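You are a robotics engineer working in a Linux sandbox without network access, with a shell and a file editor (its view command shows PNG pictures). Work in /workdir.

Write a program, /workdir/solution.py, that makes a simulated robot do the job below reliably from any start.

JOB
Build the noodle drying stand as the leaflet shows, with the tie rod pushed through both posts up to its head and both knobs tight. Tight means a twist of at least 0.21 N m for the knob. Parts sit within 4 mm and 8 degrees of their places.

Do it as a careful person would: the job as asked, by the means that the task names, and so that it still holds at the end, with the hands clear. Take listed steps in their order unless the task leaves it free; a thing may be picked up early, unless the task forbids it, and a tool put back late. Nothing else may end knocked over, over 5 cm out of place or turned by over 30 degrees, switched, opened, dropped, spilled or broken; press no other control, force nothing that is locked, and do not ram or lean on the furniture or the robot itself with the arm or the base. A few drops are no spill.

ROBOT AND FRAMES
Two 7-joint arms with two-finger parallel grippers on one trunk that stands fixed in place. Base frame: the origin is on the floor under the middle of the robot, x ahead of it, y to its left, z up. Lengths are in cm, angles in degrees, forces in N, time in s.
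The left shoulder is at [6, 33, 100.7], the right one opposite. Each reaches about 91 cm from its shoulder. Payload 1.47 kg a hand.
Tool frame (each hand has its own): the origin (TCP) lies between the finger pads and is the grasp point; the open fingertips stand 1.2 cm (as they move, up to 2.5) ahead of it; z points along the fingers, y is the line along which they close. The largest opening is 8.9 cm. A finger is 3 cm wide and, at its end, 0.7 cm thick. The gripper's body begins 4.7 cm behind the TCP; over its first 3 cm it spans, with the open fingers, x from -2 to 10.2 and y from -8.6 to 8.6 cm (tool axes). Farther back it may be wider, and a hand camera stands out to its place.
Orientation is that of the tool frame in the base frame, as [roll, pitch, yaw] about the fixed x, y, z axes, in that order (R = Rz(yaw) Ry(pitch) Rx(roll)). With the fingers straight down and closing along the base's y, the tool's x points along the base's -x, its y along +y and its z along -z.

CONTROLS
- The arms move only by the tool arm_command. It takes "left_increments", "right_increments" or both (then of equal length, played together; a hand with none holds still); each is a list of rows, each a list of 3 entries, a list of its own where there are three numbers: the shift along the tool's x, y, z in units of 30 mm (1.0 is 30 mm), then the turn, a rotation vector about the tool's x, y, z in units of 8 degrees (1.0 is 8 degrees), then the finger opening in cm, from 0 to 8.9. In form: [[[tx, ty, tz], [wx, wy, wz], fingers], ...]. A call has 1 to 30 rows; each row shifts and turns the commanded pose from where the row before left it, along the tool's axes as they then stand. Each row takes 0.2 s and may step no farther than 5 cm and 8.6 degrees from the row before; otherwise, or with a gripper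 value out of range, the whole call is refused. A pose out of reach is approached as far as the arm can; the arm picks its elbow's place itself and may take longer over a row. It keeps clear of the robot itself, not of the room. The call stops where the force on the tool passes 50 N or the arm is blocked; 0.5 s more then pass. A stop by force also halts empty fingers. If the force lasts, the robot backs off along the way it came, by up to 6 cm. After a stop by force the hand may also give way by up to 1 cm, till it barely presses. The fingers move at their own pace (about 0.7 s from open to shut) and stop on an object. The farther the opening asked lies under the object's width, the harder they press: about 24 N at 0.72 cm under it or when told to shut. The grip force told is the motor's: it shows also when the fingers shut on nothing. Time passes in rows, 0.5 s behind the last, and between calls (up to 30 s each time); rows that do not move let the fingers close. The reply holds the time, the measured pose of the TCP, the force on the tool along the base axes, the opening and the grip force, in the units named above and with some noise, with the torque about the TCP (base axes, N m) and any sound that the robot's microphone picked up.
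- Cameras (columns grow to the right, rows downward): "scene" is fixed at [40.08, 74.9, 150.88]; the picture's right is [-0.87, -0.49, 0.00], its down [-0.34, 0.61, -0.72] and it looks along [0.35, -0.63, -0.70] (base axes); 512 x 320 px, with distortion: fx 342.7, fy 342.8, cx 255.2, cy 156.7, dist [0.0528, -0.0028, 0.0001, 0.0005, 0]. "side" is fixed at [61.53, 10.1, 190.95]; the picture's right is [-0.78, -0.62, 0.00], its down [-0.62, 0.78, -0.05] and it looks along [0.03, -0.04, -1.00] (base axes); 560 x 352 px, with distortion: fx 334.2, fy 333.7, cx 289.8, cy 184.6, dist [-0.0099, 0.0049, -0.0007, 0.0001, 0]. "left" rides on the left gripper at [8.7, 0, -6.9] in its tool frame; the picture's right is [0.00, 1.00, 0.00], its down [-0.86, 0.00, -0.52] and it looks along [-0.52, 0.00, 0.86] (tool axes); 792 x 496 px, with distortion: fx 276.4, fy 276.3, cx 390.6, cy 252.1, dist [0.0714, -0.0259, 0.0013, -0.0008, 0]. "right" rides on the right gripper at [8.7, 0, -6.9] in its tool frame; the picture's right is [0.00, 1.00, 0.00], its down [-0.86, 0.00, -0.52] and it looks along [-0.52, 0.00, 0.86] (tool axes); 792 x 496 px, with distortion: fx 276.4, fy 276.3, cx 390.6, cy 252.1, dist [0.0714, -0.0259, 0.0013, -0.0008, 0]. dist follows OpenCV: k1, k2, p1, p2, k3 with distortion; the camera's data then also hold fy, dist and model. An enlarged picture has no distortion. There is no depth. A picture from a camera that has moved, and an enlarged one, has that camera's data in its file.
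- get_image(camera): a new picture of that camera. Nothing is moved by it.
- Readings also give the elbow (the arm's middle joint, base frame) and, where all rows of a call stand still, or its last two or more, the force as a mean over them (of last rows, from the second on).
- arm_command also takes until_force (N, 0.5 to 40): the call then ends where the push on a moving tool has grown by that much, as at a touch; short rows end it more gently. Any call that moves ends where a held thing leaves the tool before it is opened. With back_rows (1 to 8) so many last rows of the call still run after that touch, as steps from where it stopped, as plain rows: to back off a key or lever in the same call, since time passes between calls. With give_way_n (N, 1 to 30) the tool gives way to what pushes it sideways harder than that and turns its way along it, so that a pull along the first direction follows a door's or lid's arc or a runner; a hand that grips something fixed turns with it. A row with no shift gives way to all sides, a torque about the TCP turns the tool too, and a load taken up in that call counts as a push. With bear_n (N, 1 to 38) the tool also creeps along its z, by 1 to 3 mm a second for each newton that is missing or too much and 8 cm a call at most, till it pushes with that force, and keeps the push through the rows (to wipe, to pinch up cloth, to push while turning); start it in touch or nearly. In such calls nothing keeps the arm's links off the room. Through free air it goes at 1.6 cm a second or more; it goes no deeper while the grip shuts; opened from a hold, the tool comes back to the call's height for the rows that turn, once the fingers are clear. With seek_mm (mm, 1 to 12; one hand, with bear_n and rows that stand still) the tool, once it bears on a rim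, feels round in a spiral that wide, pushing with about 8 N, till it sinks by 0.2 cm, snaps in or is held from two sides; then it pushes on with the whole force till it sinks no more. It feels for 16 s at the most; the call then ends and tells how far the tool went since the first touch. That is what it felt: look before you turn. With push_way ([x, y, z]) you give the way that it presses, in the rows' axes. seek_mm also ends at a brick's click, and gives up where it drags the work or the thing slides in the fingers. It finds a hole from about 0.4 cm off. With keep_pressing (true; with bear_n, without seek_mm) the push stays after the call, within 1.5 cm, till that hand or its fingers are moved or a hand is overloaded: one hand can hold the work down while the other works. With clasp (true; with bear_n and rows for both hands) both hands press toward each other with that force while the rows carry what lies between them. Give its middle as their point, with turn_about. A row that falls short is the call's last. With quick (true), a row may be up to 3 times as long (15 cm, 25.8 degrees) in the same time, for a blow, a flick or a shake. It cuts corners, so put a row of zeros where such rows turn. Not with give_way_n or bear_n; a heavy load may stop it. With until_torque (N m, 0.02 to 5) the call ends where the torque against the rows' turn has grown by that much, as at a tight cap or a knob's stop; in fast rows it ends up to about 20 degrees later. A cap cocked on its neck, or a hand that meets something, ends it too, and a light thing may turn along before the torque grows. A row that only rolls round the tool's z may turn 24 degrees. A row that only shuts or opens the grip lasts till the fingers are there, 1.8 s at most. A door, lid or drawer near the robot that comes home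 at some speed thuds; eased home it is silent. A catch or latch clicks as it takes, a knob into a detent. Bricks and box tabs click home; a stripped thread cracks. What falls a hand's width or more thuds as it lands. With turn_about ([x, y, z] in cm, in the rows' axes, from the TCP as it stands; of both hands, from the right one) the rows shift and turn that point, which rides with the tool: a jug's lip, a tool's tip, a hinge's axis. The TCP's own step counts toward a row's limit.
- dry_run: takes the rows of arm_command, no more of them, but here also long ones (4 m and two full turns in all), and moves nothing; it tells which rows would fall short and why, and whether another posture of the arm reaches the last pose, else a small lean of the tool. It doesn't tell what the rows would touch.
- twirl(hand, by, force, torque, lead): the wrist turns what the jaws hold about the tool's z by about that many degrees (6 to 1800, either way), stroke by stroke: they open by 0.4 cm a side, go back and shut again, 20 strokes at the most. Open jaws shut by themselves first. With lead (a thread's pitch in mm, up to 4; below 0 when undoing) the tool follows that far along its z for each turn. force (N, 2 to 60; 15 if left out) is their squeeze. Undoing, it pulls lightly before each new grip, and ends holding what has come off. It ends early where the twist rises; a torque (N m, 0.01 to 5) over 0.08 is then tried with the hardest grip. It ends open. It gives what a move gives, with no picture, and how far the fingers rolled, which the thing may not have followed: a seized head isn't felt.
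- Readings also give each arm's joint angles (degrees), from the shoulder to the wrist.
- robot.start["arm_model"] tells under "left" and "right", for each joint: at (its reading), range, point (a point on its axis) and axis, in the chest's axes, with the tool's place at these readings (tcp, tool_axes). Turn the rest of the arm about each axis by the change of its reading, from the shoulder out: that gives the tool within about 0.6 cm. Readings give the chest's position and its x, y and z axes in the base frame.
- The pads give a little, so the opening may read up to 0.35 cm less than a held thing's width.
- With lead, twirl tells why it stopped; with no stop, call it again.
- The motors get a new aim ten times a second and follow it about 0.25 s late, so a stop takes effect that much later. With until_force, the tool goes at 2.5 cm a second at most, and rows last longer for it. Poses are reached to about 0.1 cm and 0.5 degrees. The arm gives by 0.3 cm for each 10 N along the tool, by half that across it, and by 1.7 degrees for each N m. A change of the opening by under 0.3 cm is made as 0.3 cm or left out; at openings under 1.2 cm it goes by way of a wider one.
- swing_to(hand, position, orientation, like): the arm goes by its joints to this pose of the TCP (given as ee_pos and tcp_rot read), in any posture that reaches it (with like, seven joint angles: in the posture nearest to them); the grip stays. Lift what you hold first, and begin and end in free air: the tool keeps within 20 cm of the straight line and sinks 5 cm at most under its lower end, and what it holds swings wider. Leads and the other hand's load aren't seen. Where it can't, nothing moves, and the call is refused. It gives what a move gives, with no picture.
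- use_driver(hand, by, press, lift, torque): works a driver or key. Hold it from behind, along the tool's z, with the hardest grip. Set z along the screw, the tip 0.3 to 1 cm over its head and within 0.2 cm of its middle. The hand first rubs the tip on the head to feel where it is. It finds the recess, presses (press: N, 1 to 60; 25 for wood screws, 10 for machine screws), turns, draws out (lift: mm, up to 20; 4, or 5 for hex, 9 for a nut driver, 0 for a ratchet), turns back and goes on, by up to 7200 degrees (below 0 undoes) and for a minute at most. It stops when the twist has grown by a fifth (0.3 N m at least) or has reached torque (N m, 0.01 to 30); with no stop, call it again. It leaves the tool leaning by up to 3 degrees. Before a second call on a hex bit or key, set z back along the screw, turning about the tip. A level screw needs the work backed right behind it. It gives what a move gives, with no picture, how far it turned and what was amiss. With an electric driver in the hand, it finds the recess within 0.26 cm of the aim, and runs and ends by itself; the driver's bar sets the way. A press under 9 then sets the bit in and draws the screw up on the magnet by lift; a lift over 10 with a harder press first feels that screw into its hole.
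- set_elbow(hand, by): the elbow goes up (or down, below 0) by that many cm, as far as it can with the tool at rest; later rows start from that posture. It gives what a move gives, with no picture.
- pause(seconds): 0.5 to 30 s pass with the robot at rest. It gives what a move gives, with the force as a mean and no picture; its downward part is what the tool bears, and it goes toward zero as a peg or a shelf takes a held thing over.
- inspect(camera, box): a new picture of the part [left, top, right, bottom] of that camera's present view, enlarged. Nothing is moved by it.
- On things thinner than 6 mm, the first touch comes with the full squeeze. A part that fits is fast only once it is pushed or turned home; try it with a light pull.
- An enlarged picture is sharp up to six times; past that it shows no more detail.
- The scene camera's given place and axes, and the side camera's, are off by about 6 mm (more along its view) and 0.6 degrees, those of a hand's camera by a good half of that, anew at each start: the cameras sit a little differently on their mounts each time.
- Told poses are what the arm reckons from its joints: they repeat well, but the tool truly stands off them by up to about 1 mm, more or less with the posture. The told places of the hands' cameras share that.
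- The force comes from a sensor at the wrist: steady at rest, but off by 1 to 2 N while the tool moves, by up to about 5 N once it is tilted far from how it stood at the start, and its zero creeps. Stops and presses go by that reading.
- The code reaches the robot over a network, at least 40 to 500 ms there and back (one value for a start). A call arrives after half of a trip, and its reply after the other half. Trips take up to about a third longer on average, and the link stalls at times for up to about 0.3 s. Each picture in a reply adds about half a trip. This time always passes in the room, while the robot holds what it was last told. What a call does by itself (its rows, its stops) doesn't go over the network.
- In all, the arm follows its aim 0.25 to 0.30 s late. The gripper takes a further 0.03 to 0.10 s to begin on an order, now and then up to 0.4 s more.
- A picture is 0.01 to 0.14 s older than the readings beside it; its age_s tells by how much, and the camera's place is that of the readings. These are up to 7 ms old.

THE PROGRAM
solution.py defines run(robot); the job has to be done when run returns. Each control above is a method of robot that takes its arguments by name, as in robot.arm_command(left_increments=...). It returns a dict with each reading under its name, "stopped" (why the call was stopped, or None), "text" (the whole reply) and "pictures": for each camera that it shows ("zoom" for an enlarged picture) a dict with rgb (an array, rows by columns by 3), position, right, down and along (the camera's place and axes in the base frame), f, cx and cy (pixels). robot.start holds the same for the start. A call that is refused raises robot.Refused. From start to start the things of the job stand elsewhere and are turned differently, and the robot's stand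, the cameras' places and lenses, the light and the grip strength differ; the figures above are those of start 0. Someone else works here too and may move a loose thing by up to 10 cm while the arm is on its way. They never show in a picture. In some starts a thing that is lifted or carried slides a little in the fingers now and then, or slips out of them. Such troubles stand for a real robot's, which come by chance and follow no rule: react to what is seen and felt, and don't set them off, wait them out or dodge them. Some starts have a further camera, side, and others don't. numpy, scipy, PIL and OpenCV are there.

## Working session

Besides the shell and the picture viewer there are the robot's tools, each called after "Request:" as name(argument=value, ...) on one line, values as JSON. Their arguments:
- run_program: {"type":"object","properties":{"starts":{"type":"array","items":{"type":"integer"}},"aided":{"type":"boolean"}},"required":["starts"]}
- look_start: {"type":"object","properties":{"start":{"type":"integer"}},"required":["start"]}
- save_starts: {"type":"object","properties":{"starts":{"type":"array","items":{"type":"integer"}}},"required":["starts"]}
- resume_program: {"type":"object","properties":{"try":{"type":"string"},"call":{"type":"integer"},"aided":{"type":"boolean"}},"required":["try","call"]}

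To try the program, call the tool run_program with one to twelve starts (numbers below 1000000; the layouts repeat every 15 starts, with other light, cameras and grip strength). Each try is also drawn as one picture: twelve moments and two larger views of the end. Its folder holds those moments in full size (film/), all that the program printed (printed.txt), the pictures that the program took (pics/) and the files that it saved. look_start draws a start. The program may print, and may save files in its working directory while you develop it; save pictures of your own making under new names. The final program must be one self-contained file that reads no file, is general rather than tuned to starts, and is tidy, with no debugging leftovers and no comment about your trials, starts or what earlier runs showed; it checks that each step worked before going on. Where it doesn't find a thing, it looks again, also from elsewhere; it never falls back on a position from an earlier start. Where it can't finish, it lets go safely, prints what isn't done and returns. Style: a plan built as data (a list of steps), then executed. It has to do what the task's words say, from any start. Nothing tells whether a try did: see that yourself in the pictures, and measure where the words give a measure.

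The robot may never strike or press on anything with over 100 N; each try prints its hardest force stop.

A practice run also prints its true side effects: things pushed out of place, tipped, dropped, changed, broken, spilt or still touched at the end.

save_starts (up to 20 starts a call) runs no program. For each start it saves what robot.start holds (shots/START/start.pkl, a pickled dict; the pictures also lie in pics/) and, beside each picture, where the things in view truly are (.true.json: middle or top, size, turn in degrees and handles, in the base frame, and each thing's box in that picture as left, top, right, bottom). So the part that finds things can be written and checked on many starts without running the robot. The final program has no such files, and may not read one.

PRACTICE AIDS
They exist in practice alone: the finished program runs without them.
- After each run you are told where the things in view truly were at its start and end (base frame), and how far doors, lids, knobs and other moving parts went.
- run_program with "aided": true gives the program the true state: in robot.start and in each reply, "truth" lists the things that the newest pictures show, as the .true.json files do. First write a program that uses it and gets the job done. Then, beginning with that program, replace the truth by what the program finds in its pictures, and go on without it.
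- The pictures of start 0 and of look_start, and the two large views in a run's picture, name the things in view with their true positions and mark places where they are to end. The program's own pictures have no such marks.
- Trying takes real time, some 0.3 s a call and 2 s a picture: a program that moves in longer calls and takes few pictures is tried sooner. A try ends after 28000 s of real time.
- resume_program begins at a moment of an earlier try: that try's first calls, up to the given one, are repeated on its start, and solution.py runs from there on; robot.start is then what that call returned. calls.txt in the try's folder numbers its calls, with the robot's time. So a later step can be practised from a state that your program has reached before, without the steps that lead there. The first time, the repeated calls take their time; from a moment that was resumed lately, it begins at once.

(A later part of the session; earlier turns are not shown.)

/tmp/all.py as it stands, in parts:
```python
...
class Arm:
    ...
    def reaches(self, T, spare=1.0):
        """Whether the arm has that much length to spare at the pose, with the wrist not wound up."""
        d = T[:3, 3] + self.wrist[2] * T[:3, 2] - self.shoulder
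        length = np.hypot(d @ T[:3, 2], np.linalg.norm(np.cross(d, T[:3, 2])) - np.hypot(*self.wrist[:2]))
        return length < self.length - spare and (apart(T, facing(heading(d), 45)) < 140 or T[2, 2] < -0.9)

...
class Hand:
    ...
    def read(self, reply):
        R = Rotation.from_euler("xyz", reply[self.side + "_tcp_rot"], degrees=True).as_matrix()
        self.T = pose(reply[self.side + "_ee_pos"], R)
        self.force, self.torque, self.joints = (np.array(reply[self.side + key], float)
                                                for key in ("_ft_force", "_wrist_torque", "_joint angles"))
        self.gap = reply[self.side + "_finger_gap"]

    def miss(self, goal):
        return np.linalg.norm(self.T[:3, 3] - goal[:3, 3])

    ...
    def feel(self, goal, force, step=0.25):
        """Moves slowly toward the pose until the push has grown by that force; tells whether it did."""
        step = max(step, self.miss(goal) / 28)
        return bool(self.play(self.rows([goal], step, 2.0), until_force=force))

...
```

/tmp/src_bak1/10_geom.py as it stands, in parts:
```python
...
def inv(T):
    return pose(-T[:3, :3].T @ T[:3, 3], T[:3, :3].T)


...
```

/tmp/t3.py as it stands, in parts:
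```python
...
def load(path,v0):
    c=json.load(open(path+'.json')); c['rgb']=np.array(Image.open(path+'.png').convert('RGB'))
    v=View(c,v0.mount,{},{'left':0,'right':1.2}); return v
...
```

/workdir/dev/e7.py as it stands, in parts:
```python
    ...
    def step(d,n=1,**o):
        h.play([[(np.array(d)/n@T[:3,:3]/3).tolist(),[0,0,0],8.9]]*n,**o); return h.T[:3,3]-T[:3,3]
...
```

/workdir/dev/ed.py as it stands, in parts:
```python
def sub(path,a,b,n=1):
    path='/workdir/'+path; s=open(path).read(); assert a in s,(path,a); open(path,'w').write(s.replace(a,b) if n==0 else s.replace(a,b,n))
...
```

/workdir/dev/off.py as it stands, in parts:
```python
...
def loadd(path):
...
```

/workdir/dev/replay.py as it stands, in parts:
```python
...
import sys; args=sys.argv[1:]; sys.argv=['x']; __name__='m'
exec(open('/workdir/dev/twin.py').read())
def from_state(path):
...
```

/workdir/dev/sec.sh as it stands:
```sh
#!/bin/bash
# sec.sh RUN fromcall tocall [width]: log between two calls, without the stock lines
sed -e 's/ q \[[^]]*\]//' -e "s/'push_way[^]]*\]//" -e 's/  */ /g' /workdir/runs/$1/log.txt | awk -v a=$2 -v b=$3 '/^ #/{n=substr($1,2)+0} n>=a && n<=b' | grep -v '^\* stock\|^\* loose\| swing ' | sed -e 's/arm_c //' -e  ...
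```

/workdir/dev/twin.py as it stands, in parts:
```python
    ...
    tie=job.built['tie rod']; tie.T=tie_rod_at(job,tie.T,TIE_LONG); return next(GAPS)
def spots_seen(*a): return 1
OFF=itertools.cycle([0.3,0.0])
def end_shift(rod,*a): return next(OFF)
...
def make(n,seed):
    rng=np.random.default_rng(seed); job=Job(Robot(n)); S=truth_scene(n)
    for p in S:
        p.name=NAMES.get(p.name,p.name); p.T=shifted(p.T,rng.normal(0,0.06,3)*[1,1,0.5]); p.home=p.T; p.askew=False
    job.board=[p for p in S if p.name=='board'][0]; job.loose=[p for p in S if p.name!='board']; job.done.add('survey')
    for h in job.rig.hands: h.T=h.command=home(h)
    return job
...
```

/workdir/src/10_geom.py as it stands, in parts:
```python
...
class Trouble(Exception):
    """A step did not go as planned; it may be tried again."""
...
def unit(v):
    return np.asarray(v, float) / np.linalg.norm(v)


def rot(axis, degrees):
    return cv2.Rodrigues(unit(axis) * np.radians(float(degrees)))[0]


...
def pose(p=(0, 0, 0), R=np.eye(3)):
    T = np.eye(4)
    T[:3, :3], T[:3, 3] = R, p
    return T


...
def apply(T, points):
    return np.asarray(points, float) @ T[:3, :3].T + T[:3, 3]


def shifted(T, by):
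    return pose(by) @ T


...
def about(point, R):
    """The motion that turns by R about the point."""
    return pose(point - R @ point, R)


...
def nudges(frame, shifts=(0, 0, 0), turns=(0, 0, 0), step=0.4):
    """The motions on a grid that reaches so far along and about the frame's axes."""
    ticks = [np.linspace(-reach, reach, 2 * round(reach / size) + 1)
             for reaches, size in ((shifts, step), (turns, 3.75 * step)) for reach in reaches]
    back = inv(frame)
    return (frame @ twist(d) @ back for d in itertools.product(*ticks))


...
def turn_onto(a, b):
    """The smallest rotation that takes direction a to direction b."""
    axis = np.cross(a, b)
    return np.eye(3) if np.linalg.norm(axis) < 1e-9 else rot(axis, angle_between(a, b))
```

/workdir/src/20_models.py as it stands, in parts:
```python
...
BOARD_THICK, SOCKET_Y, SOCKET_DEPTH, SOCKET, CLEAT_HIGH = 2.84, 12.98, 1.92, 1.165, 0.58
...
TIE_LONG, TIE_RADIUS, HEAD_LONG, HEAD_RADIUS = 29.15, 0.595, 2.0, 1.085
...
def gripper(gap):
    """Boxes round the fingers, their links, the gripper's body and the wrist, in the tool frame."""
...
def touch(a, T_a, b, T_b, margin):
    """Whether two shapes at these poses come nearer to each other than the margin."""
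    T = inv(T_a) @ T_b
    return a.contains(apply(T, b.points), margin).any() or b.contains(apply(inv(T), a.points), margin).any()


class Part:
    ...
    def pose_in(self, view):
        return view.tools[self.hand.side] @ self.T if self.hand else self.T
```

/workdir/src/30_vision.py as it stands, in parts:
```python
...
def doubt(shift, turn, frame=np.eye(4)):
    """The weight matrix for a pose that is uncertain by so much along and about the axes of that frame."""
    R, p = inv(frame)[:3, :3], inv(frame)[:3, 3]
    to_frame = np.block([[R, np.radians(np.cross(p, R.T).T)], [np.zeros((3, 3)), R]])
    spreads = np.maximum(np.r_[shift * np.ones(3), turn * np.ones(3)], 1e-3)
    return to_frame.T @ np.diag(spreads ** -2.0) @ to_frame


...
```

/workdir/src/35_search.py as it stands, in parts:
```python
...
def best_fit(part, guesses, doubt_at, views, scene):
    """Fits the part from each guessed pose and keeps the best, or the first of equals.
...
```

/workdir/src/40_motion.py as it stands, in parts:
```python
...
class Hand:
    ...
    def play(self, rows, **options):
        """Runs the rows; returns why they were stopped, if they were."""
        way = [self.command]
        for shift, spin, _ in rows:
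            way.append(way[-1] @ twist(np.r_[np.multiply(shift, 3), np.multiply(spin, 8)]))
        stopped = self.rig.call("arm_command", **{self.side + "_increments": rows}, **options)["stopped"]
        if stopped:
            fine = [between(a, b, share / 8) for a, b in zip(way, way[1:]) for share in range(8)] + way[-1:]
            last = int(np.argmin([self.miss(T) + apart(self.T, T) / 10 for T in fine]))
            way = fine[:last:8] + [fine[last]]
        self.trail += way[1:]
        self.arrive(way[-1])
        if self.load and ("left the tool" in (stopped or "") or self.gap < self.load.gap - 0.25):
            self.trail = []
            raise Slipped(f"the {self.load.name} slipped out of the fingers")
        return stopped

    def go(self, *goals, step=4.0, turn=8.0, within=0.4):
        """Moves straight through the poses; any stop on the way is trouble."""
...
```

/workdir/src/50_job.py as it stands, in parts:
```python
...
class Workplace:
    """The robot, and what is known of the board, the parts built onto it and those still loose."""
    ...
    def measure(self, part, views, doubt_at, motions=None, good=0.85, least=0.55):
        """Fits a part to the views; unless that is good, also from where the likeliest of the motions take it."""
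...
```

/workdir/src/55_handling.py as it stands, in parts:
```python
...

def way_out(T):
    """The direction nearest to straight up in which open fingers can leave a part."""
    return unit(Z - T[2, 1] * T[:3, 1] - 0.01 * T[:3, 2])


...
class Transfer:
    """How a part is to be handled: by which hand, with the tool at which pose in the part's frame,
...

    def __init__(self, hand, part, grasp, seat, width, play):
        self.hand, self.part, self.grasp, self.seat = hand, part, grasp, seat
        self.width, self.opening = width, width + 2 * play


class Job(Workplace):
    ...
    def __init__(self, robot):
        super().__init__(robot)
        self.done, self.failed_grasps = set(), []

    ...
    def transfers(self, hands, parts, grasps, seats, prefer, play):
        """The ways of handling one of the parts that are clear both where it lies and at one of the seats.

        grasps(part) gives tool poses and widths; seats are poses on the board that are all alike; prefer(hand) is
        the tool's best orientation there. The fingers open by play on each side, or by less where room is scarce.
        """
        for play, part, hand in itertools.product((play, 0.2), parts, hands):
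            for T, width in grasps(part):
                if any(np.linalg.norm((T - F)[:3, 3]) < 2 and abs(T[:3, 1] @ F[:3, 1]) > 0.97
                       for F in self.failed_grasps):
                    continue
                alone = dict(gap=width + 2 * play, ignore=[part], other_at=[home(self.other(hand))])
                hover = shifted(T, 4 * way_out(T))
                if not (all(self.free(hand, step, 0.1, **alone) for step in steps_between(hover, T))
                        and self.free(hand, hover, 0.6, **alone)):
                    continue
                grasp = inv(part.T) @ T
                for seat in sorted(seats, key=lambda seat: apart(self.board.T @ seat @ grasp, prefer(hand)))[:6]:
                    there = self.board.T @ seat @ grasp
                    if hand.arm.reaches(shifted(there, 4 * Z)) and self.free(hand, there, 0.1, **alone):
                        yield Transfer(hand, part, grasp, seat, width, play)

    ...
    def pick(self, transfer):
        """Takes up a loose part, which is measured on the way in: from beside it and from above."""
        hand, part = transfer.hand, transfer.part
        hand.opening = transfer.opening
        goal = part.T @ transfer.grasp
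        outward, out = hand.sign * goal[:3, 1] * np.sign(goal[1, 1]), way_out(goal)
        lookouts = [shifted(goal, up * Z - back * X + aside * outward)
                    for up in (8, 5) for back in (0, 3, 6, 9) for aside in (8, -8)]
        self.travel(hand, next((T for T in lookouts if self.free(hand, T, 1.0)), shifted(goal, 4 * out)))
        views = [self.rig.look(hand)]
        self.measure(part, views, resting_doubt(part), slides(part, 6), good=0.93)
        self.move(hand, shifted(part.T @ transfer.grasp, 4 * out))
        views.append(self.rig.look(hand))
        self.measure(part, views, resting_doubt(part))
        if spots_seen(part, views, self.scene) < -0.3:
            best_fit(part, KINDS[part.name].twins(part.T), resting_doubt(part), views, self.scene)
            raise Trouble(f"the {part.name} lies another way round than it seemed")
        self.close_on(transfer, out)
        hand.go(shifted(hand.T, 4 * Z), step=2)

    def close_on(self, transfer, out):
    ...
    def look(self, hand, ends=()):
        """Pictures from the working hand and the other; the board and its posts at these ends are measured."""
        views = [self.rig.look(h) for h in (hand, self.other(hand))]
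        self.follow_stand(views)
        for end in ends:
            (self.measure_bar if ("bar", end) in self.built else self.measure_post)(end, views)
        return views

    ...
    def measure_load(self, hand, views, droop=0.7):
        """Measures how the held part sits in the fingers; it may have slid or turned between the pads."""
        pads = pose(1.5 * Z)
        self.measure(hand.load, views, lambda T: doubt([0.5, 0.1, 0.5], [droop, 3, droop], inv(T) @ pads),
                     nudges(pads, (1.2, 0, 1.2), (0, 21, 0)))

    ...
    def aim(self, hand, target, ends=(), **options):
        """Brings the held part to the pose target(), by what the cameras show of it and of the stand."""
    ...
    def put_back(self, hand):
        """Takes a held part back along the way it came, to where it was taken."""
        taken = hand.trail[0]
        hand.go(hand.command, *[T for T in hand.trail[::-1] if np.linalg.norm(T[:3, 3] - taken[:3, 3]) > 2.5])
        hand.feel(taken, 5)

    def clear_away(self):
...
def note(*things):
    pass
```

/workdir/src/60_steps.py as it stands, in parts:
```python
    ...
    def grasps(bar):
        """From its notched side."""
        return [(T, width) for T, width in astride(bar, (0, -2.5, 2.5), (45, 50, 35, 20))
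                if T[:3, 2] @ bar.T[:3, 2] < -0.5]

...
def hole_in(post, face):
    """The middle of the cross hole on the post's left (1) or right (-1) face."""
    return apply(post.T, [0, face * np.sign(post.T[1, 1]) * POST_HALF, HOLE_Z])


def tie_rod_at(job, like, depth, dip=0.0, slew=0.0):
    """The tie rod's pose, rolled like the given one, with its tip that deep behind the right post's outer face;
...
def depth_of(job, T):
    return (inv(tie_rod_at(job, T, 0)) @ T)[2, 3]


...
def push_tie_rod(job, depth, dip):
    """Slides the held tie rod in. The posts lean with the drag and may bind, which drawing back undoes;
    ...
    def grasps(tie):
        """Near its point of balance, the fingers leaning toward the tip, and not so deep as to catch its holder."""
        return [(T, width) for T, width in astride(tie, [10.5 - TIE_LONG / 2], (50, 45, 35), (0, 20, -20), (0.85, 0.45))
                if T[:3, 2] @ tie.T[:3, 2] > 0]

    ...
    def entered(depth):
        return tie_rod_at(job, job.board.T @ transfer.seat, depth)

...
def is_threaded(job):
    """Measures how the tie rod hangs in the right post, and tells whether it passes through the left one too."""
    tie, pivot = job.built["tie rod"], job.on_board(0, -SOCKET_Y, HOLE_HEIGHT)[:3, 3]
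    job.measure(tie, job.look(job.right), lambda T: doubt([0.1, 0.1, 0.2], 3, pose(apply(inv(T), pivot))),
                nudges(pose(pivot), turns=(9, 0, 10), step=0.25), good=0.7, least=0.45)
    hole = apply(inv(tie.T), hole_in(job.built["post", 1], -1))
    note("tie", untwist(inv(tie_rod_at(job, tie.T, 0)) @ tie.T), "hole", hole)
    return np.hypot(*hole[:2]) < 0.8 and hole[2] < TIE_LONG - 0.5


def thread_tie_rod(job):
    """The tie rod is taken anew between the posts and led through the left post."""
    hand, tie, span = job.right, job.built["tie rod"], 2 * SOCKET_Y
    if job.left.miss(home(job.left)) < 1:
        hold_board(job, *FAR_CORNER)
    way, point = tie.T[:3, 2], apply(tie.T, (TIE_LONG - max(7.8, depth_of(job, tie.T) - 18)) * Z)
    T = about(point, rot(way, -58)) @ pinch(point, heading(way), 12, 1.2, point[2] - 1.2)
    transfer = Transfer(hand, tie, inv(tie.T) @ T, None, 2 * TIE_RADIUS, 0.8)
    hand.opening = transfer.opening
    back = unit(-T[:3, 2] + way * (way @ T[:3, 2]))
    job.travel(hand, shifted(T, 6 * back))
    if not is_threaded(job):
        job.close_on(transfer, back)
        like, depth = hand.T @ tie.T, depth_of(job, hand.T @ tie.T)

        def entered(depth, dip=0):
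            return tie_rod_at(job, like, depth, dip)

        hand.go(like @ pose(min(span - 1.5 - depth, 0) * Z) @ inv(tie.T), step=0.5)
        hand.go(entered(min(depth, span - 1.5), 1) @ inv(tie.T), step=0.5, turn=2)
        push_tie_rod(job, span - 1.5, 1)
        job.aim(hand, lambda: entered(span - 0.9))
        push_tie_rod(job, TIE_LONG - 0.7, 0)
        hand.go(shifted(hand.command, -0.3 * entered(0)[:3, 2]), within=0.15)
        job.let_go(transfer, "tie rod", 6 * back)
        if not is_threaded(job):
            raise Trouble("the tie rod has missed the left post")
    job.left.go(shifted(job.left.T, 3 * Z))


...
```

```bash
cd /workdir && cat > /tmp/t5.py <<'E'
import sys; sys.path.insert(0,'/workdir/dev')
from off import *
import re,time
np.set_printoptions(precision=2,suppress=True,linewidth=200)
files=[]
for r in sorted(glob.glob('runs/03[89]_start*')):
    L=open(r+'/log.txt').read().split('\n'); n=0; on=False
    for i,l in enumerate(L):
        m=re.match(r'\s*#(\d+)',l)
        if m: n=int(m[1])
        if l.startswith('====='): on='through the left' in l
        if l.startswith('* aim error') and on: files.append(f'{r}/dbg_{n+2:03d}_tierod.pkl'); on=False
for f in files:
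    V,S,tie,tr=loadd(f); board=S[0]; B=inv(board.T)
    lp=max([p for p in S if p.name=='post'],key=lambda p:p.T[1,3])
    hole=lambda:apply(B@lp.T,[0,-np.sign(lp.T[1,1])*POST_HALF,HOLE_Z])
    old=hole(); lp.T=board.T@pose([0,SOCKET_Y,-SOCKET_DEPTH])
    s,n=best_fit(lp,[lp.T],lambda T: doubt([0.04, 0.04, 0.03], [1.5, 1.5, 0.5]),V,S)
    T=B@tie.pose_in(V[0])
    print(f[5:-11],'stored',old,'new %.2f %d'%(s,n),hole(),'tip',apply(T,TIE_LONG*Z),'rear',apply(T,5.5*Z))
E
python3 /tmp/t5.py
```

```text
038_start115/dbg_241 stored [-0.   11.91  7.47] new 0.83 160 [-0.02 11.92  7.56] tip [-0.04 10.95  7.46] rear [  0.27 -12.69   7.76]
038_start116/dbg_171 stored [-0.01 11.85  7.54] new 0.96 203 [-0.02 11.86  7.55] tip [ 0.09 10.79  7.57] rear [  0.6  -12.85   7.64]
038_start117/dbg_172 stored [-0.01 11.92  7.51] new 0.87 180 [-0.02 11.94  7.56] tip [ 0.01 10.69  7.36] rear [  0.31 -12.95   7.8 ]
038_start118/dbg_155 stored [ 0.04 11.87  7.53] new 0.95 199 [ 0.01 11.88  7.56] tip [-0.1   9.54  7.55] rear [  0.24 -14.11   7.64]
038_start119/dbg_145 stored [ 0.   11.86  7.51] new 0.93 218 [-0.04 11.89  7.56] tip [ 0.28 10.91  7.34] rear [ -0.11 -12.73   7.91]
038_start125/dbg_151 stored [ 0.03 11.88  7.49] new 0.87 188 [ 0.04 11.89  7.56] tip [ 0.27 10.61  7.31] rear [  0.06 -13.04   7.59]
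038_start126/dbg_178 stored [ 0.01 11.92  7.51] new 0.91 190 [-0.04 11.96  7.56] tip [-0.01 10.94  7.44] rear [  0.37 -12.7    7.94]
038_start128/dbg_146 stored [ 0.04 11.89  7.52] new 0.85 176 [ 0.02 11.91  7.56] tip [-0.06 11.02  7.51] rear [  0.37 -12.62   7.81]
039_start120/dbg_146 stored [ 0.04 11.93  7.53] new 0.91 188 [ 0.02 11.95  7.56] tip [-0.17 11.06  7.71] rear [  0.36 -12.59   7.59]
039_start121/dbg_177 stored [-0.01 11.83  7.51] new 0.88 184 [-0.04 11.86  7.56] tip [ 0.22 10.7   7.37] rear [ -0.24 -12.94   7.49]
039_start122/dbg_146 stored [ 0.02 11.91  7.51] new 0.87 180 [ 0.01 11.91  7.56] tip [-0.05 10.99  7.59] rear [  0.25 -12.66   7.6 ]
039_start123/dbg_146 stored [ 0.01 11.83  7.55] new 0.87 185 [ 0.03 11.89  7.55] tip [-0.   11.06  7.53] rear [  0.21 -12.59   7.46]
039_start124/dbg_148 stored [ 0.02 11.84  7.57] new 0.92 179 [ 0.01 11.84  7.55] tip [ 0.18 10.57  7.45] rear [ -1.03 -13.04   8.14]
039_start127/dbg_158 stored [ 0.04 11.86  7.5 ] new 0.87 177 [-0.06 11.87  7.56] tip [ 0.05 10.52  7.42] rear [  0.41 -13.12   7.89]
039_start129/dbg_176 stored [-0.01 11.82  7.5 ] new 0.91 183 [-0.02 11.88  7.56] tip [-0.05 10.82  7.46] rear [  0.51 -12.82   7.78]
039_start130/dbg_148 stored [ 0.04 11.87  7.52] new 0.92 189 [ 0.01 11.87  7.55] tip [ 0.08 10.5   7.52] rear [  0.22 -13.15   7.59]
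039_start131/dbg_176 stored [ 0.02 11.87  7.49] new 0.93 189 [-0.   11.89  7.56] tip [ 0.1  10.97  7.34] rear [  0.04 -12.68   7.81]
039_start132/dbg_146 stored [ 0.01 11.87  7.53] new 0.90 193 [-0.02 11.87  7.55] tip [-0.15 10.98  7.51] rear [  0.31 -12.66   7.54]
039_start140/dbg_146 stored [ 0.02 11.91  7.53] new 0.91 193 [ 0.01 11.9   7.56] tip [ 0.01 10.67  7.54] rear [  0.7  -12.97   7.92]
039_start141/dbg_147 stored [ 0.03 11.94  7.47] new 0.92 183 [-0.   11.95  7.56] tip [-0.08 10.64  7.41] rear [  0.37 -13.     7.9 ]
```

```bash
cd /workdir && cat >> /tmp/t5.py <<'E'
    H=V[0].tools['right']; W=H@tie.T; tip=apply(W,TIE_LONG*Z); pivot=apply(board.T,[0,-SOCKET_Y+0.7,HOLE_Z-SOCKET_DEPTH])
    s0,n0=fit([(v,tie) for v in V],{tie:doubt(0.001,0.001)},S,(2,))
    W=about(tip,turn_onto(W[:3,2],tip-pivot))@W
    s,n=best_fit(tie,[inv(H)@W],lambda T: doubt([0.25,0.5,0.08],2,inv(H@T)@pose(pivot)),V,S)
    T=B@tie.pose_in(V[0])
    print('      was %.2f %d  pivoted %.2f %d'%(s0,n0,s,n),'tip',apply(T,TIE_LONG*Z),'rear',apply(T,5.5*Z), 'in hand',np.round(tie.T[:3,2],3))
E
python3 /tmp/t5.py | sed -e 's/stored.*tip/tip/' | paste - -
```

```text
038_start115/dbg_241 tip [-0.04 10.95  7.46] rear [  0.27 -12.69   7.76]	      was 0.88 97  pivoted 0.80 88 tip [-0.05 10.95  7.47] rear [  0.29 -12.69   7.68] in hand [ 0.98 -0.01  0.2 ]
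038_start116/dbg_171 tip [ 0.09 10.79  7.57] rear [  0.6  -12.85   7.64]	      was 0.84 98  pivoted 0.87 101 tip [ 0.1  10.82  7.57] rear [  0.54 -12.82   7.64] in hand [ 0.98 -0.01  0.19]
038_start117/dbg_172 tip [ 0.01 10.69  7.36] rear [  0.31 -12.95   7.8 ]	      was 0.93 98  pivoted 0.91 96 tip [ 0.   10.7   7.37] rear [  0.4  -12.95   7.72] in hand [ 0.98 -0.01  0.2 ]
038_start118/dbg_155 tip [-0.1   9.54  7.55] rear [  0.24 -14.11   7.64]	      was 0.90 76  pivoted 0.92 76 tip [-0.1   9.54  7.56] rear [  0.25 -14.11   7.63] in hand [ 0.98 -0.    0.2 ]
038_start119/dbg_145 tip [ 0.28 10.91  7.34] rear [ -0.11 -12.73   7.91]	      was 0.92 97  pivoted 0.87 96 tip [ 0.25 10.92  7.36] rear [  0.06 -12.73   7.72] in hand [ 0.97 -0.01  0.23]
038_start125/dbg_151 tip [ 0.27 10.61  7.31] rear [  0.06 -13.04   7.59]	      was 0.94 96  pivoted 0.95 99 tip [ 0.27 10.66  7.31] rear [  0.07 -12.99   7.58] in hand [0.97 0.   0.22]
038_start126/dbg_178 tip [-0.01 10.94  7.44] rear [  0.37 -12.7    7.94]	      was 0.86 86  pivoted 0.78 78 tip [ 0.01 10.92  7.48] rear [  0.17 -12.73   7.62] in hand [ 0.98 -0.    0.2 ]
038_start128/dbg_146 tip [-0.06 11.02  7.51] rear [  0.37 -12.62   7.81]	      was 0.88 92  pivoted 0.87 92 tip [-0.06 11.05  7.53] rear [  0.43 -12.6    7.72] in hand [ 0.98 -0.02  0.19]
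039_start120/dbg_146 tip [-0.17 11.06  7.71] rear [  0.36 -12.59   7.59]	      was 0.81 94  pivoted 0.81 93 tip [-0.16 11.03  7.71] rear [  0.32 -12.61   7.6 ] in hand [ 0.98 -0.01  0.18]
039_start121/dbg_177 tip [ 0.22 10.7   7.37] rear [ -0.24 -12.94   7.49]	      was 0.88 80  pivoted 0.87 79 tip [ 0.23 10.71  7.37] rear [ -0.25 -12.94   7.51] in hand [0.97 0.01 0.23]
039_start122/dbg_146 tip [-0.05 10.99  7.59] rear [  0.25 -12.66   7.6 ]	      was 0.88 86  pivoted 0.88 87 tip [-0.05 10.99  7.59] rear [  0.24 -12.66   7.6 ] in hand [ 0.98 -0.    0.2 ]
039_start123/dbg_146 tip [-0.   11.06  7.53] rear [  0.21 -12.59   7.46]	      was 0.76 87  pivoted 0.76 86 tip [ 0.01 10.99  7.52] rear [  0.12 -12.66   7.51] in hand [0.98 0.   0.19]
039_start124/dbg_148 tip [ 0.18 10.57  7.45] rear [ -1.03 -13.04   8.14]	      was 0.81 79  pivoted 0.75 80 tip [ 0.1  10.61  7.48] rear [  0.04 -13.04   7.59] in hand [ 0.98 -0.    0.21]
039_start127/dbg_158 tip [ 0.05 10.52  7.42] rear [  0.41 -13.12   7.89]	      was 0.90 96  pivoted 0.85 94 tip [ 0.04 10.63  7.44] rear [  0.49 -13.01   7.75] in hand [ 0.98 -0.02  0.19]
039_start129/dbg_176 tip [-0.05 10.82  7.46] rear [  0.51 -12.82   7.78]	      was 0.88 91  pivoted 0.90 91 tip [-0.06 10.87  7.47] rear [  0.54 -12.77   7.72] in hand [ 0.98 -0.01  0.19]
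039_start130/dbg_148 tip [ 0.08 10.5   7.52] rear [  0.22 -13.15   7.59]	      was 0.88 92  pivoted 0.89 93 tip [ 0.08 10.53  7.52] rear [  0.21 -13.12   7.59] in hand [ 0.98 -0.01  0.2 ]
039_start131/dbg_176 tip [ 0.1  10.97  7.34] rear [  0.04 -12.68   7.81]	      was 0.91 96  pivoted 0.87 92 tip [ 0.09 10.96  7.35] rear [  0.15 -12.69   7.72] in hand [ 0.98 -0.01  0.21]
039_start132/dbg_146 tip [-0.15 10.98  7.51] rear [  0.31 -12.66   7.54]	      was 0.84 71  pivoted 0.84 72 tip [-0.14 10.91  7.51] rear [  0.26 -12.74   7.56] in hand [ 0.98 -0.01  0.19]
039_start140/dbg_146 tip [ 0.01 10.67  7.54] rear [  0.7  -12.97   7.92]	      was 0.88 102  pivoted 0.83 96 tip [-0.   10.69  7.56] rear [  0.82 -12.95   7.78] in hand [ 0.98 -0.02  0.18]
039_start141/dbg_147 tip [-0.08 10.64  7.41] rear [  0.37 -13.     7.9 ]	      was 0.92 93  pivoted 0.89 89 tip [-0.09 10.64  7.43] rear [  0.47 -13.     7.77] in hand [ 0.98 -0.02  0.19]
```

```bash
cd /workdir && cat dev/ed.py && python3 - <<'E'
import sys; sys.path.insert(0,'dev')
from ed import *
# 1. slanting approach to knobs
sub(H,'''def way_out(T):
    """The direction nearest to straight up in which open fingers can leave a part."""
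    return unit(Z - T[2, 1] * T[:3, 1] - 0.01 * T[:3, 2])
''','''def way_out(T, slant=0):
    """The direction in which open fingers can leave a part: nearest to straight up, or slanting back by that angle."""
    return rot(T[:3, 1], slant) @ unit(Z - T[2, 1] * T[:3, 1] - 0.01 * T[:3, 2])
''')
sub(H,'''    def __init__(self, hand, part, grasp, seat, width, play):
        self.hand, self.part, self.grasp, self.seat = hand, part, grasp, seat
        self.width, self.opening = width, width + 2 * play
''','''    def __init__(self, hand, part, grasp, seat, width, play, slant=0):
        self.hand, self.part, self.grasp, self.seat = hand, part, grasp, seat
        self.width, self.opening, self.slant = width, width + 2 * play, slant
''')
sub(H,'''        the tool's best orientation there. The fingers open by play on each side, or by less where room is scarce.
        """
        for play, part, hand in itertools.product((play, 0.2), parts, hands):
            for T, width in grasps(part):
''','''        the tool's best orientation there. The fingers open by play on each side, or by less where room is scarce.
        A knob may lie under a bar, so the fingers may come at it slantwise.
        """
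        for play, part, hand in itertools.product((play, 0.2), parts, hands):
            for (T, width), slant in itertools.product(grasps(part), (0, 40, 60) if part.name == "knob" else (0,)):
''')
sub(H,"hover = shifted(T, 4 * way_out(T))\n","hover = shifted(T, 4 * way_out(T, slant))\n")
sub(H,"yield Transfer(hand, part, grasp, seat, width, play)","yield Transfer(hand, part, grasp, seat, width, play, slant)")
sub(H,"np.sign(goal[1, 1]), way_out(goal)","np.sign(goal[1, 1]), way_out(goal, transfer.slant)")
sub(H,"        hand.go(shifted(hand.T, 4 * Z), step=2)\n","        hand.go(shifted(hand.T, 4 * rot(goal[:3, 1], transfer.slant) @ Z), step=2)\n")
# 2. trail and putting back
sub(A,'''        if stopped:
            fine =''','''        if stopped or self.miss(way[-1]) > 1:
            fine =''')
sub(H,'''        """Takes a held part back along the way it came, to where it was taken."""
        taken = hand.trail[0]
        hand.go(hand.command, *[T for T in hand.trail[::-1] if np.linalg.norm(T[:3, 3] - taken[:3, 3]) > 2.5])
        hand.feel(taken, 5)
''','''        """Takes a held part back along the way it came, to where it was taken; failing that, it is set straight down."""
        taken = hand.trail[0]
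        try:
            hand.go(hand.command, *[T for T in hand.trail[::-1] if np.linalg.norm(T[:3, 3] - taken[:3, 3]) > 2.5])
        except Trouble:
            taken = shifted(hand.T, (taken - hand.T)[2, 3] * Z) if hand.trail else hand.T
        hand.feel(taken, 5)
''')
# 3. leading the tip in
sub(S,'''def thread_tie_rod(job):''','''def find_left_hole(job):
    """Leads the held tie rod's tip into the left post. The drag in the right post bends the arm aside,
    so the tip is measured on its way, and swung about that post onto the hole's axis at each step."""
    hand, tie, span = job.right, job.right.load, 2 * SOCKET_Y
    for nudge in 0.04 * Z + 0.17 * np.array([0 * X, 0 * X, Z, X, -X, -Z]):
        push_tie_rod(job, span - 1.5, 1)
        for share in (0.4, 0.5, 1):
            job.measure_load(hand, job.look(hand, [1]))
            tip, pivot = apply(hand.T @ tie.T, [TIE_LONG * Z, 5 * Z])
            hole, way = hole_in(job.built["post", 1], -1) + nudge, unit(tip - pivot)
            note("tip off", (tip - hole) @ job.board.T[:3, :3])
            hand.command = hand.T
            ahead = shifted(hand.T, share * ((hole - tip) @ way - 0.25) * way)
            hand.go(about(pivot, turn_onto(way, hole - pivot)) @ ahead)
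        hand.feel(shifted(hand.command, 2.2 * way), 9, 0.2)
        note("tip depth", depth_of(job, hand.T @ tie.T) - span)
        if depth_of(job, hand.T @ tie.T) > span + 1.2:
            return
        hand.go(shifted(hand.command, -4 * way), step=0.5)
    raise Trouble("the tie rod does not find the left post's hole")


def thread_tie_rod(job):''')
sub(S,'''        push_tie_rod(job, span - 1.5, 1)
        job.aim(hand, lambda: entered(span - 0.9))
        push_tie_rod''','''        find_left_hole(job)
        push_tie_rod''')
# 4. how it hangs
sub(S,'''    job.measure(tie, job.look(job.right), lambda T: doubt([0.1, 0.1, 0.2], 3, pose(apply(inv(T), pivot))),
                nudges(pose(pivot), turns=(9, 0, 10), step=0.25), good=0.7, least=0.45)
''','''    views, depth = job.look(job.right), depth_of(job, tie.T)

    def hanging(T):
        return doubt([0.15, 0.2, 0.1], 3, inv(T) @ pose(pivot))

    hangs = [tie_rod_at(job, tie.T, depth, dip, slew) for dip in (0, -7, 7.5) for slew in (0, -2.5, 2.5, -5, 5)]
    best_fit(tie, hangs, hanging, views, job.scene)
    job.measure(tie, views, hanging, least=0.45)
''')
E
awk 'length>120{print FILENAME": "FNR}' src/*.py; sed -n 20,88p src/10_geom.py
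```

```text
def sub(path,a,b,n=1):
    path='/workdir/'+path; s=open(path).read(); assert a in s,(path,a); open(path,'w').write(s.replace(a,b) if n==0 else s.replace(a,b,n))
def cut(path,a,b,new):
    s=open('/workdir/'+path).read(); i=s.index(a); j=s.index(b,i) if b else len(s); open('/workdir/'+path,'w').write(s[:i]+new+s[j:])
M='src/20_models.py'; V='src/30_vision.py'; F='src/35_search.py'; A='src/40_motion.py'; J='src/50_job.py'; H='src/55_handling.py'; S='src/60_steps.py'; K='src/65_knobs.py'; P='src/90_plan.py'
src/55_handling.py: 286
X, Y, Z = np.eye(3)


class Trouble(Exception):
    """A step did not go as planned; it may be tried again."""


class Slipped(Trouble):
    """The fingers have lost what they held."""


# ---------------------------------------------------------------- geometry

def unit(v):
    return np.asarray(v, float) / np.linalg.norm(v)


def rot(axis, degrees):
    return cv2.Rodrigues(unit(axis) * np.radians(float(degrees)))[0]


def rotvec(R):
    return Rotation.from_matrix(R[:3, :3]).as_rotvec(degrees=True)


def pose(p=(0, 0, 0), R=np.eye(3)):
    T = np.eye(4)
    T[:3, :3], T[:3, 3] = R, p
    return T


def twist(d):
    """The pose that shifts by d[:3] and turns by the rotation vector d[3:]."""
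    return pose(d[:3], Rotation.from_rotvec(d[3:], degrees=True).as_matrix())


def untwist(T):
    return np.concatenate([T[:3, 3], rotvec(T)])


def apply(T, points):
    return np.asarray(points, float) @ T[:3, :3].T + T[:3, 3]


def shifted(T, by):
    return pose(by) @ T


def between(a, b, share):
    """The pose that far along the straight way from a to b."""
    return pose(a[:3, 3] + share * (b[:3, 3] - a[:3, 3]),
                a[:3, :3] @ Rotation.from_rotvec(share * rotvec(inv(a) @ b), degrees=True).as_matrix())


def about(point, R):
    """The motion that turns by R about the point."""
    return pose(point - R @ point, R)


def apart(a, b):
    """The angle between two orientations."""
    return np.linalg.norm(rotvec(a[:3, :3].T @ b[:3, :3]))


def steps_between(a, b):
    """Poses on the straight way from a to b, close enough together to miss no obstacle; the middle ones first."""
    n = int(np.ceil(max(np.linalg.norm((a - b)[:3, 3]) / 1.5, apart(a, b) / 5) - 1e-6))
    return (between(a, b, i / n) for i in sorted(range(1, n + 1), key=lambda i: -(i & -i)))
```

```bash
cd /workdir && python3 - <<'E'
import sys; sys.path.insert(0,'dev')
from ed import *
sub(H,'''Takes a held part back along the way it came, to where it was taken; failing that, it is set straight down.''','''Takes a held part back along the way it came; failing that, it is lowered straight down.''')
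sub('dev/twin.py','def spots_seen(*a): return 1','def spots_seen(*a): return 1\ndef best_fit(*a): return 1,99')
E
(python3 dev/twin.py "range(8)" v > /tmp/tw1.txt 2>&1 &  python3 dev/twin.py "range(8,15)" v > /tmp/tw2.txt 2>&1; wait); cat /tmp/tw1.txt /tmp/tw2.txt | grep -i "pick .* knob\|done\|FAILED\|!!\|uneasy\|Error\|play 0.2"; dev/sec.sh 039_start129 270 290; dev/sec.sh 039_start130 243 256
```

```text
0 FAILED 24s
!! the left hand has no clear way to [54.6 15.  79.2] move:115 < pick:159 < start_knob:97 < carry_out:45
!! the left hand has no clear way to [54.6 15.  79.2] move:115 < pick:159 < start_knob:97 < carry_out:45
!! the left hand has no clear way to [54.6 15.  79.2] move:115 < pick:159 < start_knob:97 < carry_out:45
!! the left hand has no clear way to [54.6 15.  79.2] move:115 < pick:159 < start_knob:97 < carry_out:45
!! the left hand has no clear way to [54.6 15.  79.2] move:115 < pick:159 < start_knob:97 < carry_out:45
!! the left hand has no clear way to [54.6 15.  79.2] move:115 < pick:159 < start_knob:97 < carry_out:45
1 done 24s
   drop right at [ 69.6 -13.9  87.4] z[ 1.  0. -0.] x[0. 0. 1.] UNEASY
   pick left knob at [57.3  6.8 77.2] z[ 0.3 -0.2 -0.9] y[-0.5 -0.9  0. ] play 0.55
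   pick right knob at [58.1 -3.3 77.2] z[ 0.3  0.2 -0.9] y[ 0.5 -0.9  0. ] play 0.55
2 done 23s
   drop right at [ 69.8 -14.2  87.4] z[ 1.   0.1 -0. ] x[0. 0. 1.] UNEASY
   pick left knob at [56.9  3.4 77.3] z[ 0.3 -0.2 -0.9] y[-0.5 -0.9  0. ] play 0.55
   pick right knob at [57.8 -6.6 77.2] z[ 0.3  0.2 -0.9] y[ 0.5 -0.9 -0. ] play 0.55
3 done 25s
   pick left knob at [57.8 11.  77.3] z[ 0.3 -0.1 -0.9] y[-0.4 -0.9  0. ] play 0.55
   pick right knob at [55.8 -1.4 77.3] z[ 0.3  0.2 -0.9] y[ 0.5 -0.8 -0. ] play 0.55
4 done 26s
   pick right post at [ 67.4 -17.6  76.9] z[ 0.  0. -1.] y[ 0. -1.  0.] play 0.20
   pick left knob at [56.2  9.1 77.2] z[ 0.3 -0.1 -0.9] y[-0.4 -0.9 -0. ] play 0.55
   pick right knob at [56.2  2.2 77.2] z[ 0.3  0.2 -0.9] y[ 0.6 -0.8  0. ] play 0.55
5 done 26s
   pick left knob at [56.1 10.4 77.2] z[ 0.3 -0.1 -0.9] y[-0.4 -0.9  0. ] play 0.55
   pick right knob at [55.4  0.5 77.2] z[ 0.3  0.2 -0.9] y[ 0.6 -0.8  0. ] play 0.55
6 done 24s
   pick left knob at [56.7  5.6 77.2] z[ 0.3 -0.2 -0.9] y[-0.5 -0.9 -0. ] play 0.55
   pick right knob at [55.8 -7.7 77.2] z[ 0.3  0.2 -0.9] y[ 0.5 -0.9  0. ] play 0.55
7 done 24s
   drop right at [ 69.8 -10.8  87.4] z[ 1.   0.1 -0. ] x[0. 0. 1.] UNEASY
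   pick left knob at [57.1  7.2 77.2] z[ 0.3 -0.  -0.9] y[-0.1 -1.   0. ] play 0.55
   pick right knob at [54.8 -3.3 77.2] z[ 0.3  0.2 -0.9] y[ 0.5 -0.9 -0. ] play 0.55
8 done 24s
   pick left knob at [56.3  2.  77.3] z[ 0.3 -0.2 -0.9] y[-0.5 -0.9  0. ] play 0.55
   pick right knob at [55.6 -5.2 77.2] z[ 0.3  0.2 -0.9] y[ 0.5 -0.9  0. ] play 0.55
9 done 24s
   pick left knob at [57.3 12.5 77.2] z[ 0.3 -0.1 -0.9] y[-0.4 -0.9 -0. ] play 0.55
   pick right knob at [55.1 -3.6 77.3] z[ 0.3  0.2 -0.9] y[ 0.5 -0.9  0. ] play 0.55
10 done 24s
   pick left knob at [58.   9.1 77.2] z[ 0.3 -0.1 -0.9] y[-0.4 -0.9 -0. ] play 0.55
   pick right knob at [58.4  0.7 77.3] z[ 0.3  0.2 -0.9] y[ 0.5 -0.8  0. ] play 0.55
11 done 24s
   pick left knob at [56.8  5.4 77.2] z[ 0.3 -0.2 -0.9] y[-0.5 -0.9 -0. ] play 0.55
   pick right knob at [55.3 -6.2 77.2] z[ 0.3  0.2 -0.9] y[ 0.5 -0.9  0. ] play 0.55
12 FAILED 23s
   pick left knob at [55.6  8.5 77.2] z[ 0.3 -0.2 -0.9] y[-0.4 -0.9 -0. ] play 0.55
   pick right knob at [56.6 -8.7 77.2] z[ 0.3  0.1 -0.9] y[ 0.4 -0.9  0. ] play 0.55
!! the right hand has no clear way to [ 69.3 -11.3 103.2] move:115 < start_knob:102 < carry_out:45
   pick right knob at [56.6 -8.7 77.2] z[ 0.3  0.1 -0.9] y[ 0.4 -0.9  0. ] play 0.55
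!! the right hand has no clear way to [ 69.3 -11.3 103.2] move:115 < start_knob:102 < carry_out:45
   pick right knob at [56.6 -8.7 77.2] z[ 0.3  0.1 -0.9] y[ 0.4 -0.9  0. ] play 0.55
!! the right hand has no clear way to [ 69.3 -11.3 103.2] move:115 < start_knob:102 < carry_out:45
   pick right knob at [56.6 -8.7 77.2] z[ 0.3  0.1 -0.9] y[ 0.4 -0.9  0. ] play 0.55
!! the right hand has no clear way to [ 69.3 -11.3 103.2] move:115 < start_knob:102 < carry_out:45
   pick right knob at [56.6 -8.7 77.2] z[ 0.3  0.1 -0.9] y[ 0.4 -0.9  0. ] play 0.55
!! the right hand has no clear way to [ 69.3 -11.3 103.2] move:115 < start_knob:102 < carry_out:45
   pick right knob at [56.6 -8.7 77.2] z[ 0.3  0.1 -0.9] y[ 0.4 -0.9  0. ] play 0.55
!! the right hand has no clear way to [ 69.3 -11.3 103.2] move:115 < start_knob:102 < carry_out:45
13 FAILED 23s
   pick left knob at [55.7  7.4 77.2] z[ 0.3 -0.2 -0.9] y[-0.5 -0.9 -0. ] play 0.55
   pick right knob at [ 56.4 -10.4  77.2] z[ 0.3  0.1 -0.9] y[ 0.4 -0.9 -0. ] play 0.55
!! the right hand has no clear way to [ 69.1 -11.6 103.2] move:115 < start_knob:102 < carry_out:45
   pick right knob at [ 56.4 -10.4  77.2] z[ 0.3  0.1 -0.9] y[ 0.4 -0.9 -0. ] play 0.55
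!! the right hand has no clear way to [ 69.1 -11.6 103.2] move:115 < start_knob:102 < carry_out:45
   pick right knob at [ 56.4 -10.4  77.2] z[ 0.3  0.1 -0.9] y[ 0.4 -0.9 -0. ] play 0.55
!! the right hand has no clear way to [ 69.1 -11.6 103.2] move:115 < start_knob:102 < carry_out:45
   pick right knob at [ 56.4 -10.4  77.2] z[ 0.3  0.1 -0.9] y[ 0.4 -0.9 -0. ] play 0.55
!! the right hand has no clear way to [ 69.1 -11.6 103.2] move:115 < start_knob:102 < carry_out:45
   pick right knob at [ 56.4 -10.4  77.2] z[ 0.3  0.1 -0.9] y[ 0.4 -0.9 -0. ] play 0.55
!! the right hand has no clear way to [ 69.1 -11.6 103.2] move:115 < start_knob:102 < carry_out:45
   pick right knob at [ 56.4 -10.4  77.2] z[ 0.3  0.1 -0.9] y[ 0.4 -0.9 -0. ] play 0.55
!! the right hand has no clear way to [ 69.1 -11.6 103.2] move:115 < start_knob:102 < carry_out:45
14 FAILED 23s
   pick left knob at [58.   3.5 77.2] z[ 0.3 -0.2 -0.9] y[-0.5 -0.9  0. ] play 0.55
   pick right knob at [55.6 -9.1 77.3] z[ 0.3  0.1 -0.9] y[ 0.4 -0.9 -0. ] play 0.55
!! the right hand has no clear way to [ 69.7 -11.5 103.2] move:115 < start_knob:102 < carry_out:45
   pick right knob at [55.6 -9.1 77.3] z[ 0.3  0.1 -0.9] y[ 0.4 -0.9 -0. ] play 0.55
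!! the right hand has no clear way to [ 69.7 -11.5 103.2] move:115 < start_knob:102 < carry_out:45
   pick right knob at [55.6 -9.1 77.3] z[ 0.3  0.1 -0.9] y[ 0.4 -0.9 -0. ] play 0.55
!! the right hand has no clear way to [ 69.7 -11.5 103.2] move:115 < start_knob:102 < carry_out:45
   pick right knob at [55.6 -9.1 77.3] z[ 0.3  0.1 -0.9] y[ 0.4 -0.9 -0. ] play 0.55
!! the right hand has no clear way to [ 69.7 -11.5 103.2] move:115 < start_knob:102 < carry_out:45
   pick right knob at [55.6 -9.1 77.3] z[ 0.3  0.1 -0.9] y[ 0.4 -0.9 -0. ] play 0.55
!! the right hand has no clear way to [ 69.7 -11.5 103.2] move:115 < start_knob:102 < carry_out:45
   pick right knob at [55.6 -9.1 77.3] z[ 0.3  0.1 -0.9] y[ 0.4 -0.9 -0. ] play 0.55
!! the right hand has no clear way to [ 69.7 -11.5 103.2] move:115 < start_knob:102 < carry_out:45
 #270 560s r [68.92 -11.96 108.02] f [0.5 0.1 -0.3] tq [0. 0.02 0.] gap 3.43 2 
===== left knob on its stud from call 272 t 568
 #274 573s l [52.09 6.81 85.39] f [0. -0.3 0.] tq [0.03 -0.03 0.01] gap 3.99 6 
* knob 0.88 123 [0.08 0.01 -0.02 -0. -0. -0.] | est-true [0.02 0.06 0.1] knob yaw -92.0 tilt 0
 #276 576s l [57.48 12.78 81.32] f [0.6 -0.3 0.5] tq [0.04 0.06 0.] gap 3.99 3 
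* knob 0.82 216 [-0.03 -0.01 -0.03 0. -0. 0.] | est-true [0.01 0.1 0.07] knob yaw -92.0 tilt 0
 #278 578s l [57.5 12.71 79.85] f [-0.1 -0.1 0.5] tq [0. -0.02 0.] gap 3.99 1 
 #279 580s l [57.45 12.74 77.34] f [0.2 -0.3 0.] tq [0.02 0. -0.01] gap 3.99 6 {'until_force': 5} 
 #280 581s l [57.44 12.74 77.36] f [-0.1 -0.3 0.2] tq [0.01 -0.01 0.] gap 2.97 1 
 #281 582s l [57.48 12.68 81.34] f [-0.1 -0.4 -0.2] tq [0.03 -0.04 0.01] gap 2.97 3 
 #282 584s l [57.48 12.65 81.32] f [-0.1 -0.3 -0.2] tq [0.02 -0.04 0.01] gap 2.97 1 
!!!!! trouble at call 282 the left hand has no clear way to [71.3 13. 103.4] | move:960 < start_knob:1802 < carry_out:1951
 #283 586s l [57.45 12.73 80.] f [-0.2 0.1 -0.1] tq [-0.03 -0.04 -0.01] gap 2.97 4 
 #284 589s l [57.45 12.64 77.36] f [0.2 -0.5 0.3] tq [0.03 0.01 0.01] gap 2.97 11 {'until_force': 5} 
 #285 590s l [57.45 12.67 77.36] f [0.2 -0.5 0.2] tq [0.06 0.01 0.01] gap 3.74 1 
 #286 593s l [56.67 13.43 83.29] f [0.3 -0.4 -0.1] tq [0.03 0.03 -0.01] gap 3.74 13 {'until_force': 8} 
 #287 598s l [56.69 13.56 108.06] f [0.3 -0.2 -0.3] tq [0. 0.01 -0.01] gap 3.74 16 
 #245 480s r [70.56 -14.72 108.08] f [-0.1 -0.6 1.] tq [0.02 0.02 0.12] gap 3.43 2 
===== left knob on its stud from call 247 t 488
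 #249 493s l [54.8 2.09 85.39] f [1.1 0.7 -1.1] tq [-0.13 0.12 -0.04] gap 4.0 6 
* knob 0.85 119 [0.01 -0.03 -0.02 0. -0. 0.] | est-true [-0.01 0.02 0.04] knob yaw -53.0 tilt 0
 #251 496s l [58.07 9.21 81.29] f [1.3 -0.3 -0.2] tq [0.04 0.16 0.] gap 4.0 3 
* knob 0.80 207 [-0.01 0.01 -0.03 0. -0. 0.] | est-true [-0. 0.02 0.01] knob yaw -53.0 tilt 0
 #253 498s l [58.08 9.26 79.77] f [1. 0.2 -1.1] tq [-0.05 0.07 -0.01] gap 4.0 1 
 #254 500s l [58.02 9.17 78.22] f [0.8 0.6 -0.4] tq [-0.11 0.07 -0.02] gap 4.0 6 {'until_force': 5} ["stopped in row 6 (left hand): F
!!!!! trouble at call 254 the fingers met something on their way to the knob | close_on:1303 < pick:1294 < start_knob:1797 < carry_out:1951
 #255 503s l [57.09 9.49 84.18] f [1. -0.1 -1.3] tq [-0.02 0.08 0.] gap 4.0 12 {'until_force': 8} 
 #256 507s l [57.15 9.45 108.08] f [1.1 0.1 -0.8] tq [-0.05 0.12 -0.01] gap 4.0 16 
```

```bash
cd /workdir && cat > /tmp/t1.py <<'E'
import sys; L=int(sys.argv[1]); sys.argv=['x']; __name__='m'
exec(open('/workdir/dev/twin.py').read())
ATTEMPTS=1
def why(job,hand,T,margin,floor):
    out=[]
    if not hand.arm.reaches(T): out.append('reach')
    movers=[('grip',gripper(round(max(hand.gap,hand.opening),1)),T),('cam',CAMERA,T)]+([('load',hand.load.shape,T@hand.load.T)] if hand.load else [])
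    for nm,shape,W in movers:
        for p in job.stand+job.loose:
            if touch(shape,W,p.shape,p.T,margin): out.append(nm+'-'+p.name)
        if apply(W,shape.points)[:,2].min()<job.table+floor: out.append(nm+'-table')
    return out
_r=Workplace.route
def route(self,hand,goal,room):
    r=_r(self,hand,goal,room)
    if r is None and room==1.0:
        T=hand.T if hand.load else goal
        print('from',hand.T[:3,3],'to',goal[:3,3],'bars',[p.T[:3,3] for p in self.stand if p.name=='bar'])
        for way in (Y,-Y,-X,-T[:3,2],Z,Y+Z/4,-Y+Z/4):
            print(way,[(d,why(self,hand,shifted(T,d*way),min(.2+d/6,.4),min(.2+d/2,3))) for d in (0,1.5,3,4.5,6,9,12)])
    return r
Workplace.route=route
play(make(L,L))
E
python3 /tmp/t1.py 0 & python3 /tmp/t1.py 13 > /tmp/o13; wait; cat /tmp/o13
```

```text
 FAILED 11s
== left knob on its stud !! the left hand has no clear way to [54.6 15.  79.2] move:115 < pick:159 < start_knob:97 < carry_out:45
 FAILED 12s
== right knob on its stud !! the right hand has no clear way to [ 69.1 -11.6 103.2] move:115 < start_knob:102 < carry_out:45
```

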